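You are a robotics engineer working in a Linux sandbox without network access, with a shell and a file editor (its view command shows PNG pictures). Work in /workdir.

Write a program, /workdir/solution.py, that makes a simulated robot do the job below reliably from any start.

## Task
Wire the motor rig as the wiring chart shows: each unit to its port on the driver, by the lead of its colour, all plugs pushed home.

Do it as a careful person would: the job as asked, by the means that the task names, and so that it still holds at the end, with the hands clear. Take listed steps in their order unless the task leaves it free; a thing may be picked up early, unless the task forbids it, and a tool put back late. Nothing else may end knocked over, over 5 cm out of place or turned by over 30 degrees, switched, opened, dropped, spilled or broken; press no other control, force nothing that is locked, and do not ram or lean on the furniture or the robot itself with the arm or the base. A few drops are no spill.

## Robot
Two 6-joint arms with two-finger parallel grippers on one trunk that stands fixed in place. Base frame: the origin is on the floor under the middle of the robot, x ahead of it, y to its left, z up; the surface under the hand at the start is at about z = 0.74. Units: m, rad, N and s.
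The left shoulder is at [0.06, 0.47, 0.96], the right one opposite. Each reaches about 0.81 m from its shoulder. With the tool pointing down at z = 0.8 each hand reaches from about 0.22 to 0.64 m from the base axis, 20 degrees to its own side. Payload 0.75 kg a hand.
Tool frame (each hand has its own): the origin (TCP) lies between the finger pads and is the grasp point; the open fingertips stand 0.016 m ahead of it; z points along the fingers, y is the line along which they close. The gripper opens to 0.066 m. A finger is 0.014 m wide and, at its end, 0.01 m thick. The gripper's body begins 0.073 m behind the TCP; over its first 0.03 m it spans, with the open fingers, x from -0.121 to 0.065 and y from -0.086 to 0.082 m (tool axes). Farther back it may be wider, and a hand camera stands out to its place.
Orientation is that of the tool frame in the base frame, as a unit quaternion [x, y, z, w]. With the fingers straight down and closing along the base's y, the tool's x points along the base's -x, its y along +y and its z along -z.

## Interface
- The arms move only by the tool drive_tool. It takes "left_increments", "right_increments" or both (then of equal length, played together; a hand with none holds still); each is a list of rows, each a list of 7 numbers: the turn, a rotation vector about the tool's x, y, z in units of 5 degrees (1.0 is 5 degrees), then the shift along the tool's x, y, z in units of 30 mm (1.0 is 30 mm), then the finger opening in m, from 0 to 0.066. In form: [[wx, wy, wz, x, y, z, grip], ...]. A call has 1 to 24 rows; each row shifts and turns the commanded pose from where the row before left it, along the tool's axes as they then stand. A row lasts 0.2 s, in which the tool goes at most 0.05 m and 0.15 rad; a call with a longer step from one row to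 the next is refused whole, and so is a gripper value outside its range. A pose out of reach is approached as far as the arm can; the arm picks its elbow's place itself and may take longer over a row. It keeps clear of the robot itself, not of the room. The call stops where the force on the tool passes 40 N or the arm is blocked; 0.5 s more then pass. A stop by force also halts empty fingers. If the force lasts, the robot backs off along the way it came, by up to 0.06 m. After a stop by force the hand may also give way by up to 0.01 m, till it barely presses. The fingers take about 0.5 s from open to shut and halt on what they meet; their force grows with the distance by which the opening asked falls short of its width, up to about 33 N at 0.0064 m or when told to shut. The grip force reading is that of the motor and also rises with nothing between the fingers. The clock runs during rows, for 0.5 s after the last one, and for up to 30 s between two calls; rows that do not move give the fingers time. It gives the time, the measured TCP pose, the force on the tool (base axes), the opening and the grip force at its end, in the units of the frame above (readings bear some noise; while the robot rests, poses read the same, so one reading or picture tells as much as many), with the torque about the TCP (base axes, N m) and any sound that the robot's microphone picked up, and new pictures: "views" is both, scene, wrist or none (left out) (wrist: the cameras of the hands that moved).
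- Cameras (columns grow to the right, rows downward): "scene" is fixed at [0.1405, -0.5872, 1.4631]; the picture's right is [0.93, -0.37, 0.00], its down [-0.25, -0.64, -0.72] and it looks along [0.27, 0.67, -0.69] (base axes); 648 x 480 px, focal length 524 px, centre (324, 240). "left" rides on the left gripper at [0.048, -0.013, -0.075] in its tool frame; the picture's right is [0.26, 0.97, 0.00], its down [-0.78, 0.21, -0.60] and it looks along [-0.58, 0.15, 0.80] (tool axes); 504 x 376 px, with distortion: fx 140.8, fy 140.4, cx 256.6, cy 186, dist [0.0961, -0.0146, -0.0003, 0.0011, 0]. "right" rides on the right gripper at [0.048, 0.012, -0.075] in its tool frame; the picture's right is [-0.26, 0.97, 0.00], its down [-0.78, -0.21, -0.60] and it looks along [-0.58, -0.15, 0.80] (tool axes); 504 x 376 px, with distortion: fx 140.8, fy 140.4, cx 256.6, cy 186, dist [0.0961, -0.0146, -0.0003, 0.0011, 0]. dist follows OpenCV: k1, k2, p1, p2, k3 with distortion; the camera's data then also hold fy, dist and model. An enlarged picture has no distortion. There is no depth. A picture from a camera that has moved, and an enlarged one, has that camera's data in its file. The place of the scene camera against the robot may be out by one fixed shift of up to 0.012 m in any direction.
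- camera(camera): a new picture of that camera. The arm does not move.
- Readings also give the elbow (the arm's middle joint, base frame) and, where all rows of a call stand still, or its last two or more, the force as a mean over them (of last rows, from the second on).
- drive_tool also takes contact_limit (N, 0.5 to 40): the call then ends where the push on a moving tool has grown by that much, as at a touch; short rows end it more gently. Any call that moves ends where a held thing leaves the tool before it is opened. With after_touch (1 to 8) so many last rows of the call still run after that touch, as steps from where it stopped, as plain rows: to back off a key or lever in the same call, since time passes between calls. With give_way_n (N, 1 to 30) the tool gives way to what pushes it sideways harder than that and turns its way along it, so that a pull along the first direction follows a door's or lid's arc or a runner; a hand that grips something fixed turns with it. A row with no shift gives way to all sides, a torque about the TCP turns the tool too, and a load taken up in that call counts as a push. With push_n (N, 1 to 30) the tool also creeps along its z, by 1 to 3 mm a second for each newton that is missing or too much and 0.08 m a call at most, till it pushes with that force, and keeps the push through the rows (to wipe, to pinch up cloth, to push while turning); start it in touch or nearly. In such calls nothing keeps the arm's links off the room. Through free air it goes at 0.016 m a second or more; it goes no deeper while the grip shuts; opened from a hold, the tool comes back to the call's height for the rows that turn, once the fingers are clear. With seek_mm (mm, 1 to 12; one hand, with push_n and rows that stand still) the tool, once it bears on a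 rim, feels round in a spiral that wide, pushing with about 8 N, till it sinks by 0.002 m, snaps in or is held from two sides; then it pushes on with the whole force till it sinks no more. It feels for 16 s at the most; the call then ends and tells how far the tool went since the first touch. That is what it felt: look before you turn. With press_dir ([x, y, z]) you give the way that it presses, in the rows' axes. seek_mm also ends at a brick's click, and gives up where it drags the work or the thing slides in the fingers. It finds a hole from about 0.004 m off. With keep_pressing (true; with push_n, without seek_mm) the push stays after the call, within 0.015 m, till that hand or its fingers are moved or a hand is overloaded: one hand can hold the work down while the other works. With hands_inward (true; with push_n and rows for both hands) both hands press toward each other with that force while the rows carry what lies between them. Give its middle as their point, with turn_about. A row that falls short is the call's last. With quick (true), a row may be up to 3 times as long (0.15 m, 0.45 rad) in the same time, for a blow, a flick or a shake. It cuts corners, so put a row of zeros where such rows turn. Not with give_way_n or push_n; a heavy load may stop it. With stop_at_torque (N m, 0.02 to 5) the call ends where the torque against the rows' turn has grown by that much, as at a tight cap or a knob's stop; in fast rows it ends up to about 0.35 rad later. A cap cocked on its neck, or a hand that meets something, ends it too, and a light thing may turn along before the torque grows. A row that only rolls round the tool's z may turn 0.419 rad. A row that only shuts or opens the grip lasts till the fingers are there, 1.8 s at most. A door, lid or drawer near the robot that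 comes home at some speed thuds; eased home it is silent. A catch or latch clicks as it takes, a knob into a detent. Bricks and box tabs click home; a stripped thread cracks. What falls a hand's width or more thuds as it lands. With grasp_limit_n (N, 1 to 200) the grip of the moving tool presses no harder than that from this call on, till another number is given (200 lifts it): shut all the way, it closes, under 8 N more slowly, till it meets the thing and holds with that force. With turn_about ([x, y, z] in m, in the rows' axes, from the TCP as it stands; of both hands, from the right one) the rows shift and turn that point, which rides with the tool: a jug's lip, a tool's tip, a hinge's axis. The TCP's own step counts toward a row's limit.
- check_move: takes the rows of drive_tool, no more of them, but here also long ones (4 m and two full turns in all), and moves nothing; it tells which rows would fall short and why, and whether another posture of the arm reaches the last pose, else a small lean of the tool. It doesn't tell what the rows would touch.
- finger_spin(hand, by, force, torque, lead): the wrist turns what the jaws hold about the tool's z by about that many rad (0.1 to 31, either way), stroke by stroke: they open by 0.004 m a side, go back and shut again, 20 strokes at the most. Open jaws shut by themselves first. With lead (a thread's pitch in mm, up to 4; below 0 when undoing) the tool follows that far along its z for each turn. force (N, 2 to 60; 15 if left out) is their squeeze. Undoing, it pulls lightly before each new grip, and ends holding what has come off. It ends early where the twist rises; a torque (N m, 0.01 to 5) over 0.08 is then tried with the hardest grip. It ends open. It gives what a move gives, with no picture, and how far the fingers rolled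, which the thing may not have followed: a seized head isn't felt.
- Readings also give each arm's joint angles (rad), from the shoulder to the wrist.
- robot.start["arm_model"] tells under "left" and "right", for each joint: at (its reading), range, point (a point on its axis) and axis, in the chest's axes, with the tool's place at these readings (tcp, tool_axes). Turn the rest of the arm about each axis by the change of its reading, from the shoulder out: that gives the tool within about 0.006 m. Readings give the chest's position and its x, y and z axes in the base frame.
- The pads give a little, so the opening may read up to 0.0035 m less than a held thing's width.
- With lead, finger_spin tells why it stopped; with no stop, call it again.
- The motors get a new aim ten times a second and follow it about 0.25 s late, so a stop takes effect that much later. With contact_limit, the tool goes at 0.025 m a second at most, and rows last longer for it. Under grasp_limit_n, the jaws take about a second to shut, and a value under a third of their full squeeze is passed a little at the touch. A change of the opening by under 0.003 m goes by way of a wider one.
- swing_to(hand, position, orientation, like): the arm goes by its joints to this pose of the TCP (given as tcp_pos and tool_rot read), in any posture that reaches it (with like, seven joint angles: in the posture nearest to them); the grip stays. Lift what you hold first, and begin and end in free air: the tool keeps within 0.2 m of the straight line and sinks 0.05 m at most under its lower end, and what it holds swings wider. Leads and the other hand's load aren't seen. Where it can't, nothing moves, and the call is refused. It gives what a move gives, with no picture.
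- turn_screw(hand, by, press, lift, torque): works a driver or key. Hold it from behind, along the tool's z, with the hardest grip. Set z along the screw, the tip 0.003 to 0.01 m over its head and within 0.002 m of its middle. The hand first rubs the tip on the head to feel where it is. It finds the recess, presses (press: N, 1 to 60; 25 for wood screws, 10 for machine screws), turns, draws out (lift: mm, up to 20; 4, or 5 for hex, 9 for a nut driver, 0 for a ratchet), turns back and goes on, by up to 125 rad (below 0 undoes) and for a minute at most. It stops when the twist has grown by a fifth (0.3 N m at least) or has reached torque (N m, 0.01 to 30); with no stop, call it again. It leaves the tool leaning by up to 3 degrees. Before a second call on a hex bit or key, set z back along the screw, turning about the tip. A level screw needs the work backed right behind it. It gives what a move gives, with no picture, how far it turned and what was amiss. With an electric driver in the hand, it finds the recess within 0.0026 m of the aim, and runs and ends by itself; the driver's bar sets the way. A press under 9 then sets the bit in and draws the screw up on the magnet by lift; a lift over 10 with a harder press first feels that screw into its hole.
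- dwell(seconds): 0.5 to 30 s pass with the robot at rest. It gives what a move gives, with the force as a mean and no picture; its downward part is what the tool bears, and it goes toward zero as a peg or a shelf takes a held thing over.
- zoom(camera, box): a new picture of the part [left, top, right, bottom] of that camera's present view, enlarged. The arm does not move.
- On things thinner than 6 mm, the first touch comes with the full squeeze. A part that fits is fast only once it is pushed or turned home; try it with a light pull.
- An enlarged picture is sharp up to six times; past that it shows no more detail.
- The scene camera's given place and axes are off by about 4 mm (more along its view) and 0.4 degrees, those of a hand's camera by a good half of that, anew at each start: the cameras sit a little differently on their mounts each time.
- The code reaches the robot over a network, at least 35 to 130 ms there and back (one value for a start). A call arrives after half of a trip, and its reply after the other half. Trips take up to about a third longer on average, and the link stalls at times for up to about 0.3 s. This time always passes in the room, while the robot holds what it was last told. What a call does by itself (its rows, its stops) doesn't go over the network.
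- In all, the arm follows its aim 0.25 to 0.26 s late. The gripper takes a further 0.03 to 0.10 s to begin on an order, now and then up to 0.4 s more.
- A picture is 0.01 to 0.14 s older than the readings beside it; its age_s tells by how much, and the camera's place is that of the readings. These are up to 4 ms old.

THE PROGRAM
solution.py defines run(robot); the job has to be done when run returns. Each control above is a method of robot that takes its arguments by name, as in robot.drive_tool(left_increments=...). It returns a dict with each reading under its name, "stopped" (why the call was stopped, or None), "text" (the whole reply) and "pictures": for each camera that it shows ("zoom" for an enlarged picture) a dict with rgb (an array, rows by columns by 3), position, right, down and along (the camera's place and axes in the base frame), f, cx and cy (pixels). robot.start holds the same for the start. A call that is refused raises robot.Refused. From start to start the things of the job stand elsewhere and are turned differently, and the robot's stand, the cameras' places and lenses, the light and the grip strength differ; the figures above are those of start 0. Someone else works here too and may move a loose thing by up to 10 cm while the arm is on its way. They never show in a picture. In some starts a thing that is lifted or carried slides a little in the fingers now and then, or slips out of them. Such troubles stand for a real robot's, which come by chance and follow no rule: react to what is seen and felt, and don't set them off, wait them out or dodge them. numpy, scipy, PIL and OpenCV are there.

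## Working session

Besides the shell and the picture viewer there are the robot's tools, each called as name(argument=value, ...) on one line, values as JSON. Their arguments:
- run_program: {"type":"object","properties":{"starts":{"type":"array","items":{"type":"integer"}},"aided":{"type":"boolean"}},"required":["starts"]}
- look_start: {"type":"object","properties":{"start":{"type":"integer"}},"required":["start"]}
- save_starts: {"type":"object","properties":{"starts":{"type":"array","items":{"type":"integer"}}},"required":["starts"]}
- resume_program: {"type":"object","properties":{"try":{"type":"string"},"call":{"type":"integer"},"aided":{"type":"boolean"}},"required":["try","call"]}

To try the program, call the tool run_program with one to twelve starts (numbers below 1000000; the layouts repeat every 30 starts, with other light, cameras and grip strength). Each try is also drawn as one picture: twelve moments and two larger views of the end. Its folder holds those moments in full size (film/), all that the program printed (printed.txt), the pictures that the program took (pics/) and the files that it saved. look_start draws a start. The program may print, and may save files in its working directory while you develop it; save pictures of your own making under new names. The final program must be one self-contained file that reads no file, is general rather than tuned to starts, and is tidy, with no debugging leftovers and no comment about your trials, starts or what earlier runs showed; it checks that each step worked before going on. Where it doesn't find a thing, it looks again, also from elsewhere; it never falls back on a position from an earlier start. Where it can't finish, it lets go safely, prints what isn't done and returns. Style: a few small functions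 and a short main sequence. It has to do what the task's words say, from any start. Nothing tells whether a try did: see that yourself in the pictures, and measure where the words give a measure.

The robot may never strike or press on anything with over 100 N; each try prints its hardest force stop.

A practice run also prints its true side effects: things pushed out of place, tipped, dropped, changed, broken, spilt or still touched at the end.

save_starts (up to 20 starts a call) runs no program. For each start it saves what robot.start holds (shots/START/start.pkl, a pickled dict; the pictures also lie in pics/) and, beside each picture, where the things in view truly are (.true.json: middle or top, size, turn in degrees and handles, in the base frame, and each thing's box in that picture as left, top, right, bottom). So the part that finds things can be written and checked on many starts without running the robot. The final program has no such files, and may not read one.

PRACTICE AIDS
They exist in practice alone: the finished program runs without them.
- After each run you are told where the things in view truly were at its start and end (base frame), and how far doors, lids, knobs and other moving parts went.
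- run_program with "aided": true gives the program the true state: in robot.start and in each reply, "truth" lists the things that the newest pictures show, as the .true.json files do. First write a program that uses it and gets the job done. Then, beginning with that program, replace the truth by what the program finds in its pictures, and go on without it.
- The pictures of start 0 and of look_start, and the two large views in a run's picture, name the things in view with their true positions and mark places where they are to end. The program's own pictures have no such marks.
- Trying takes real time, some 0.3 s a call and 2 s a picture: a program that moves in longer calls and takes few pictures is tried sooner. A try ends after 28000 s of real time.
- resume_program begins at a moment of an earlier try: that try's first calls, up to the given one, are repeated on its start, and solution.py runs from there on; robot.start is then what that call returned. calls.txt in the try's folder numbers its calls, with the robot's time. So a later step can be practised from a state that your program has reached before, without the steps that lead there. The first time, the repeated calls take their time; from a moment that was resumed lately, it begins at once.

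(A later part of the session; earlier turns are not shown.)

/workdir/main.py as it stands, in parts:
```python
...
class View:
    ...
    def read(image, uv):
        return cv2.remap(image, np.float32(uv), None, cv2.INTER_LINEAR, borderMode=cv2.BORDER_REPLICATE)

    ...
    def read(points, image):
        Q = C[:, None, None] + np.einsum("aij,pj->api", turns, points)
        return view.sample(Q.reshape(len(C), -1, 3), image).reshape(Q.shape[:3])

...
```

```bash
cd /workdir && python3 - <<'E'
import re
L=open('runs/013_start0/log.txt').read().split('\n')
for i,l in enumerate(L):
    if l.startswith('PLAN'):
        j=next(k for k in range(i,len(L)) if ' pick ' in L[k])
        mv=[x for x in L[j:j+16] if x.startswith('    move')][:3]
        ih=[x for x in L[j:j+18] if x.startswith('  in hand')][:1]
        sp=[x for x in L[j:j+5] if 'spot '+l.split()[3] in x][:1]
        print(l.split()[2][0],l.split()[3],l.split('tilt')[1][:28],'|',*[re.search(r'left (\[.*?\])',m)[1].split(',')[2][:-1] for m in mv],mv[-1].split('F')[1],'|',ih[0][9:] if ih else None)
E
```

```text
l red  25 twist 0 crowd 0 -> BATTE |  -0.1  -0.3  -1.5  [-3.3, 2.7, 3.2] |  0.011 [2.0, -1.2, 14.2] [-1.4, 24.7] 0.85
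l red  18 twist -0 crowd 0 -> 1 |  -0.1  -0.3  0.2  [-2.8, 2.4, 2.7] |  0.0106 [-1.2, -0.9, 12.9] [0.6, 17.2] 0.95
r orange  25 twist 0 crowd 0 -> WRIST |  0.3  0.4  -2.2  [-1.6, -1.1, 2.9] |  0.0108 [4.1, 0.8, 13.6] [-0.6, 23.5] 0.95
r orange  25 twist 0 crowd 0 -> 5 |  1.1  -1.0  -0.7  [-4.1, -4.2, 4.1] |  0.0104 [0.2, 0.8, 12.6] [-0.0, 24.6] 1
r green  25 twist 0 crowd 0.01 -> LA |  0.9  0.3  -0.5  [-2.5, -4.4, 3.3] |  0.0104 [0.6, 0.7, 12.2] [-0.1, 24.0] 0.95
r green  25 twist -0 crowd 0 -> 6 |  -0.7  1.4  -1.2  [-3.3, -2.8, 2.2] |  0.0105 [2.7, 0.9, 12.0] [0.0, 24.7] 0.85
l yellow  25 twist -0 crowd 0 -> BASE |  1.3  -1.2  -1.0  [2.0, -2.4, 1.6] |  0.0107 [-1.7, -1.0, 13.8] [-0.8, 23.5] 0.83
l yellow  25 twist -0 crowd 0 -> 3 |  -0.2  0.2  -3.6  [-4.2, 3.2, 2.1] |  0.0101 [2.0, -1.2, 16.1] [0.9, 25.9] 0.81
l yellow  25 twist -0 crowd 0 -> 3 |  5.6  -0.7  3.3  [0.3, -0.9, 3.4] |  0.0105 [-5.2, -1.0, 11.4] [0.3, 23.7] 0.95
l white  31 twist 0 crowd 0.07 -> 4 |  0.6  -0.2  0.3  [-3.2, 4.6, 2.4] |  0.0103 [1.8, -0.7, 13.2] [1.9, 35.2] 0.8
l blue  25 twist -0 crowd 0.07 -> E |  1.6  0.4  -0.4  [0.2, 0.2, 4.0] |  0.0108 [0.7, -0.8, 12.2] [1.2, 23.8] 0.87
l blue  25 twist -0 crowd 0.01 -> 2 |  -0.1  -1.2  -1.4  [2.0, -0.9, 2.9] |  0.0104 [1.5, -1.2, 11.4] [-0.0, 24.4] 0.86
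l yellow  25 twist -0 crowd 0 -> 3 |  4.1  1.9  0.1  [2.6, -1.9, 2.5] |  0.0107 [-1.1, -0.3, 16.5] [1.6, 32.2] 0.84
l white  31 twist 0 crowd 0.16 -> 4 |  -0.7  -0.0  -1.5  [-0.8, -0.4, 3.1] |  0.0108 [1.0, -0.7, 14.2] [1.9, 34.5] 0.75
l white  31 twist -0.1 crowd 0.1 ->  |  1.4  0.4  -2.6  [-1.1, 1.5, 3.5] |  0.0105 [1.0, -0.5, 16.7] [1.7, 33.1] 0.81
l blue  31 twist 25.2 crowd 0.29 -> |  -4.2  -8.7  -3.1  [-5.4, 4.0, 9.1] |  0.0093 [-0.1, -0.6, 18.8] [3.5, 31.2] 0.69
l blue  31 twist 25 crowd 0.14 -> 2 |  0.6  2.2  0.2  [-3.7, 2.4, 5.2] |  0.0101 [-10.4, 1.4, 21.4] [11.5, 28.6] 0.76
l white  31 twist 25 crowd 0 -> 4 |  0.7  0.6  -3.5  [-1.6, 0.8, 2.2] |  0.0104 [6.8, -1.5, 12.8] [-8.8, 31.5] 0.8
l white  31 twist 0 crowd 0 -> 4 |  4.7  -0.2  -5.4  [-3.3, 4.0, 8.6] |  0.0098 [4.6, -1.7, 14.2] [-1.9, 31.2] 0.79
r white  31 twist 25.2 crowd 0 -> GR |  2.7  -1.4  -4.7  [-0.2, 1.0, 5.1] |  0.0107 [0.4, 0.5, 17.6] [-3.1, 30.5] 0.92
l blue  25 twist 25.1 crowd 0.18 -> |  0.6  2.5  -4.0  [-9.9, 5.1, 10.4] | None
l blue  25 twist 25.1 crowd 0.18 -> |  -3.3  -1.5  -4.4  [-2.5, 0.7, 5.8] | None
l blue  25 twist 25 crowd 0.18 -> 2 |  1.2  1.0  -2.2  [-3.4, 3.4, 3.4] |  0.0105 [-0.6, -1.3, 15.3] [-0.0, 24.1] 0.85
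l white  31 twist -25.2 crowd 0.3 -> |  -2.9  -2.1  -4.7  [-3.1, 4.5, 3.9] | None
l white  31 twist -25.2 crowd 0.2 -> |  -0.7  -2.6  -2.5  [2.7, -1.7, 4.1] |  0.0108 [0.5, -1.1, 13.5] [2.5, 29.8] 1
r white  31 twist -0 crowd 0.04 -> 4 |  8.1  6.4  -0.1  [-7.9, -10.0, 7.8] |  0.0109 [-5.4, 0.5, 16.5] [-3.2, 47.5] 0.45
r white  31 twist -0 crowd 0.02 -> 4 |  8.0  7.8  0.1  [-5.5, -9.8, 5.2] |  0.0105 [-3.7, 1.6, 12.2] [-6.1, 52.8] 0.46
r white  31 twist 0 crowd 0.01 -> 4 |  4.1  6.9  -0.1  [-5.7, -6.6, 9.1] |  0.0109 [1.8, 0.8, 8.0] [-0.7, 32.3] 0.67
r white  31 twist -0 crowd 0.08 -> 4 |  5.2  6.1  -2.2  [-5.4, -6.5, 9.6] |  0.0106 [7.4, 1.0, 7.6] [-0.0, 41.9] 0.86
r white  31 twist -0 crowd 0.09 -> 4 |  3.0  4.6  -1.8  [-5.6, -6.9, 5.6] |  0.0105 [7.4, 0.9, 5.2] [-0.0, 39.8] 0.91
```

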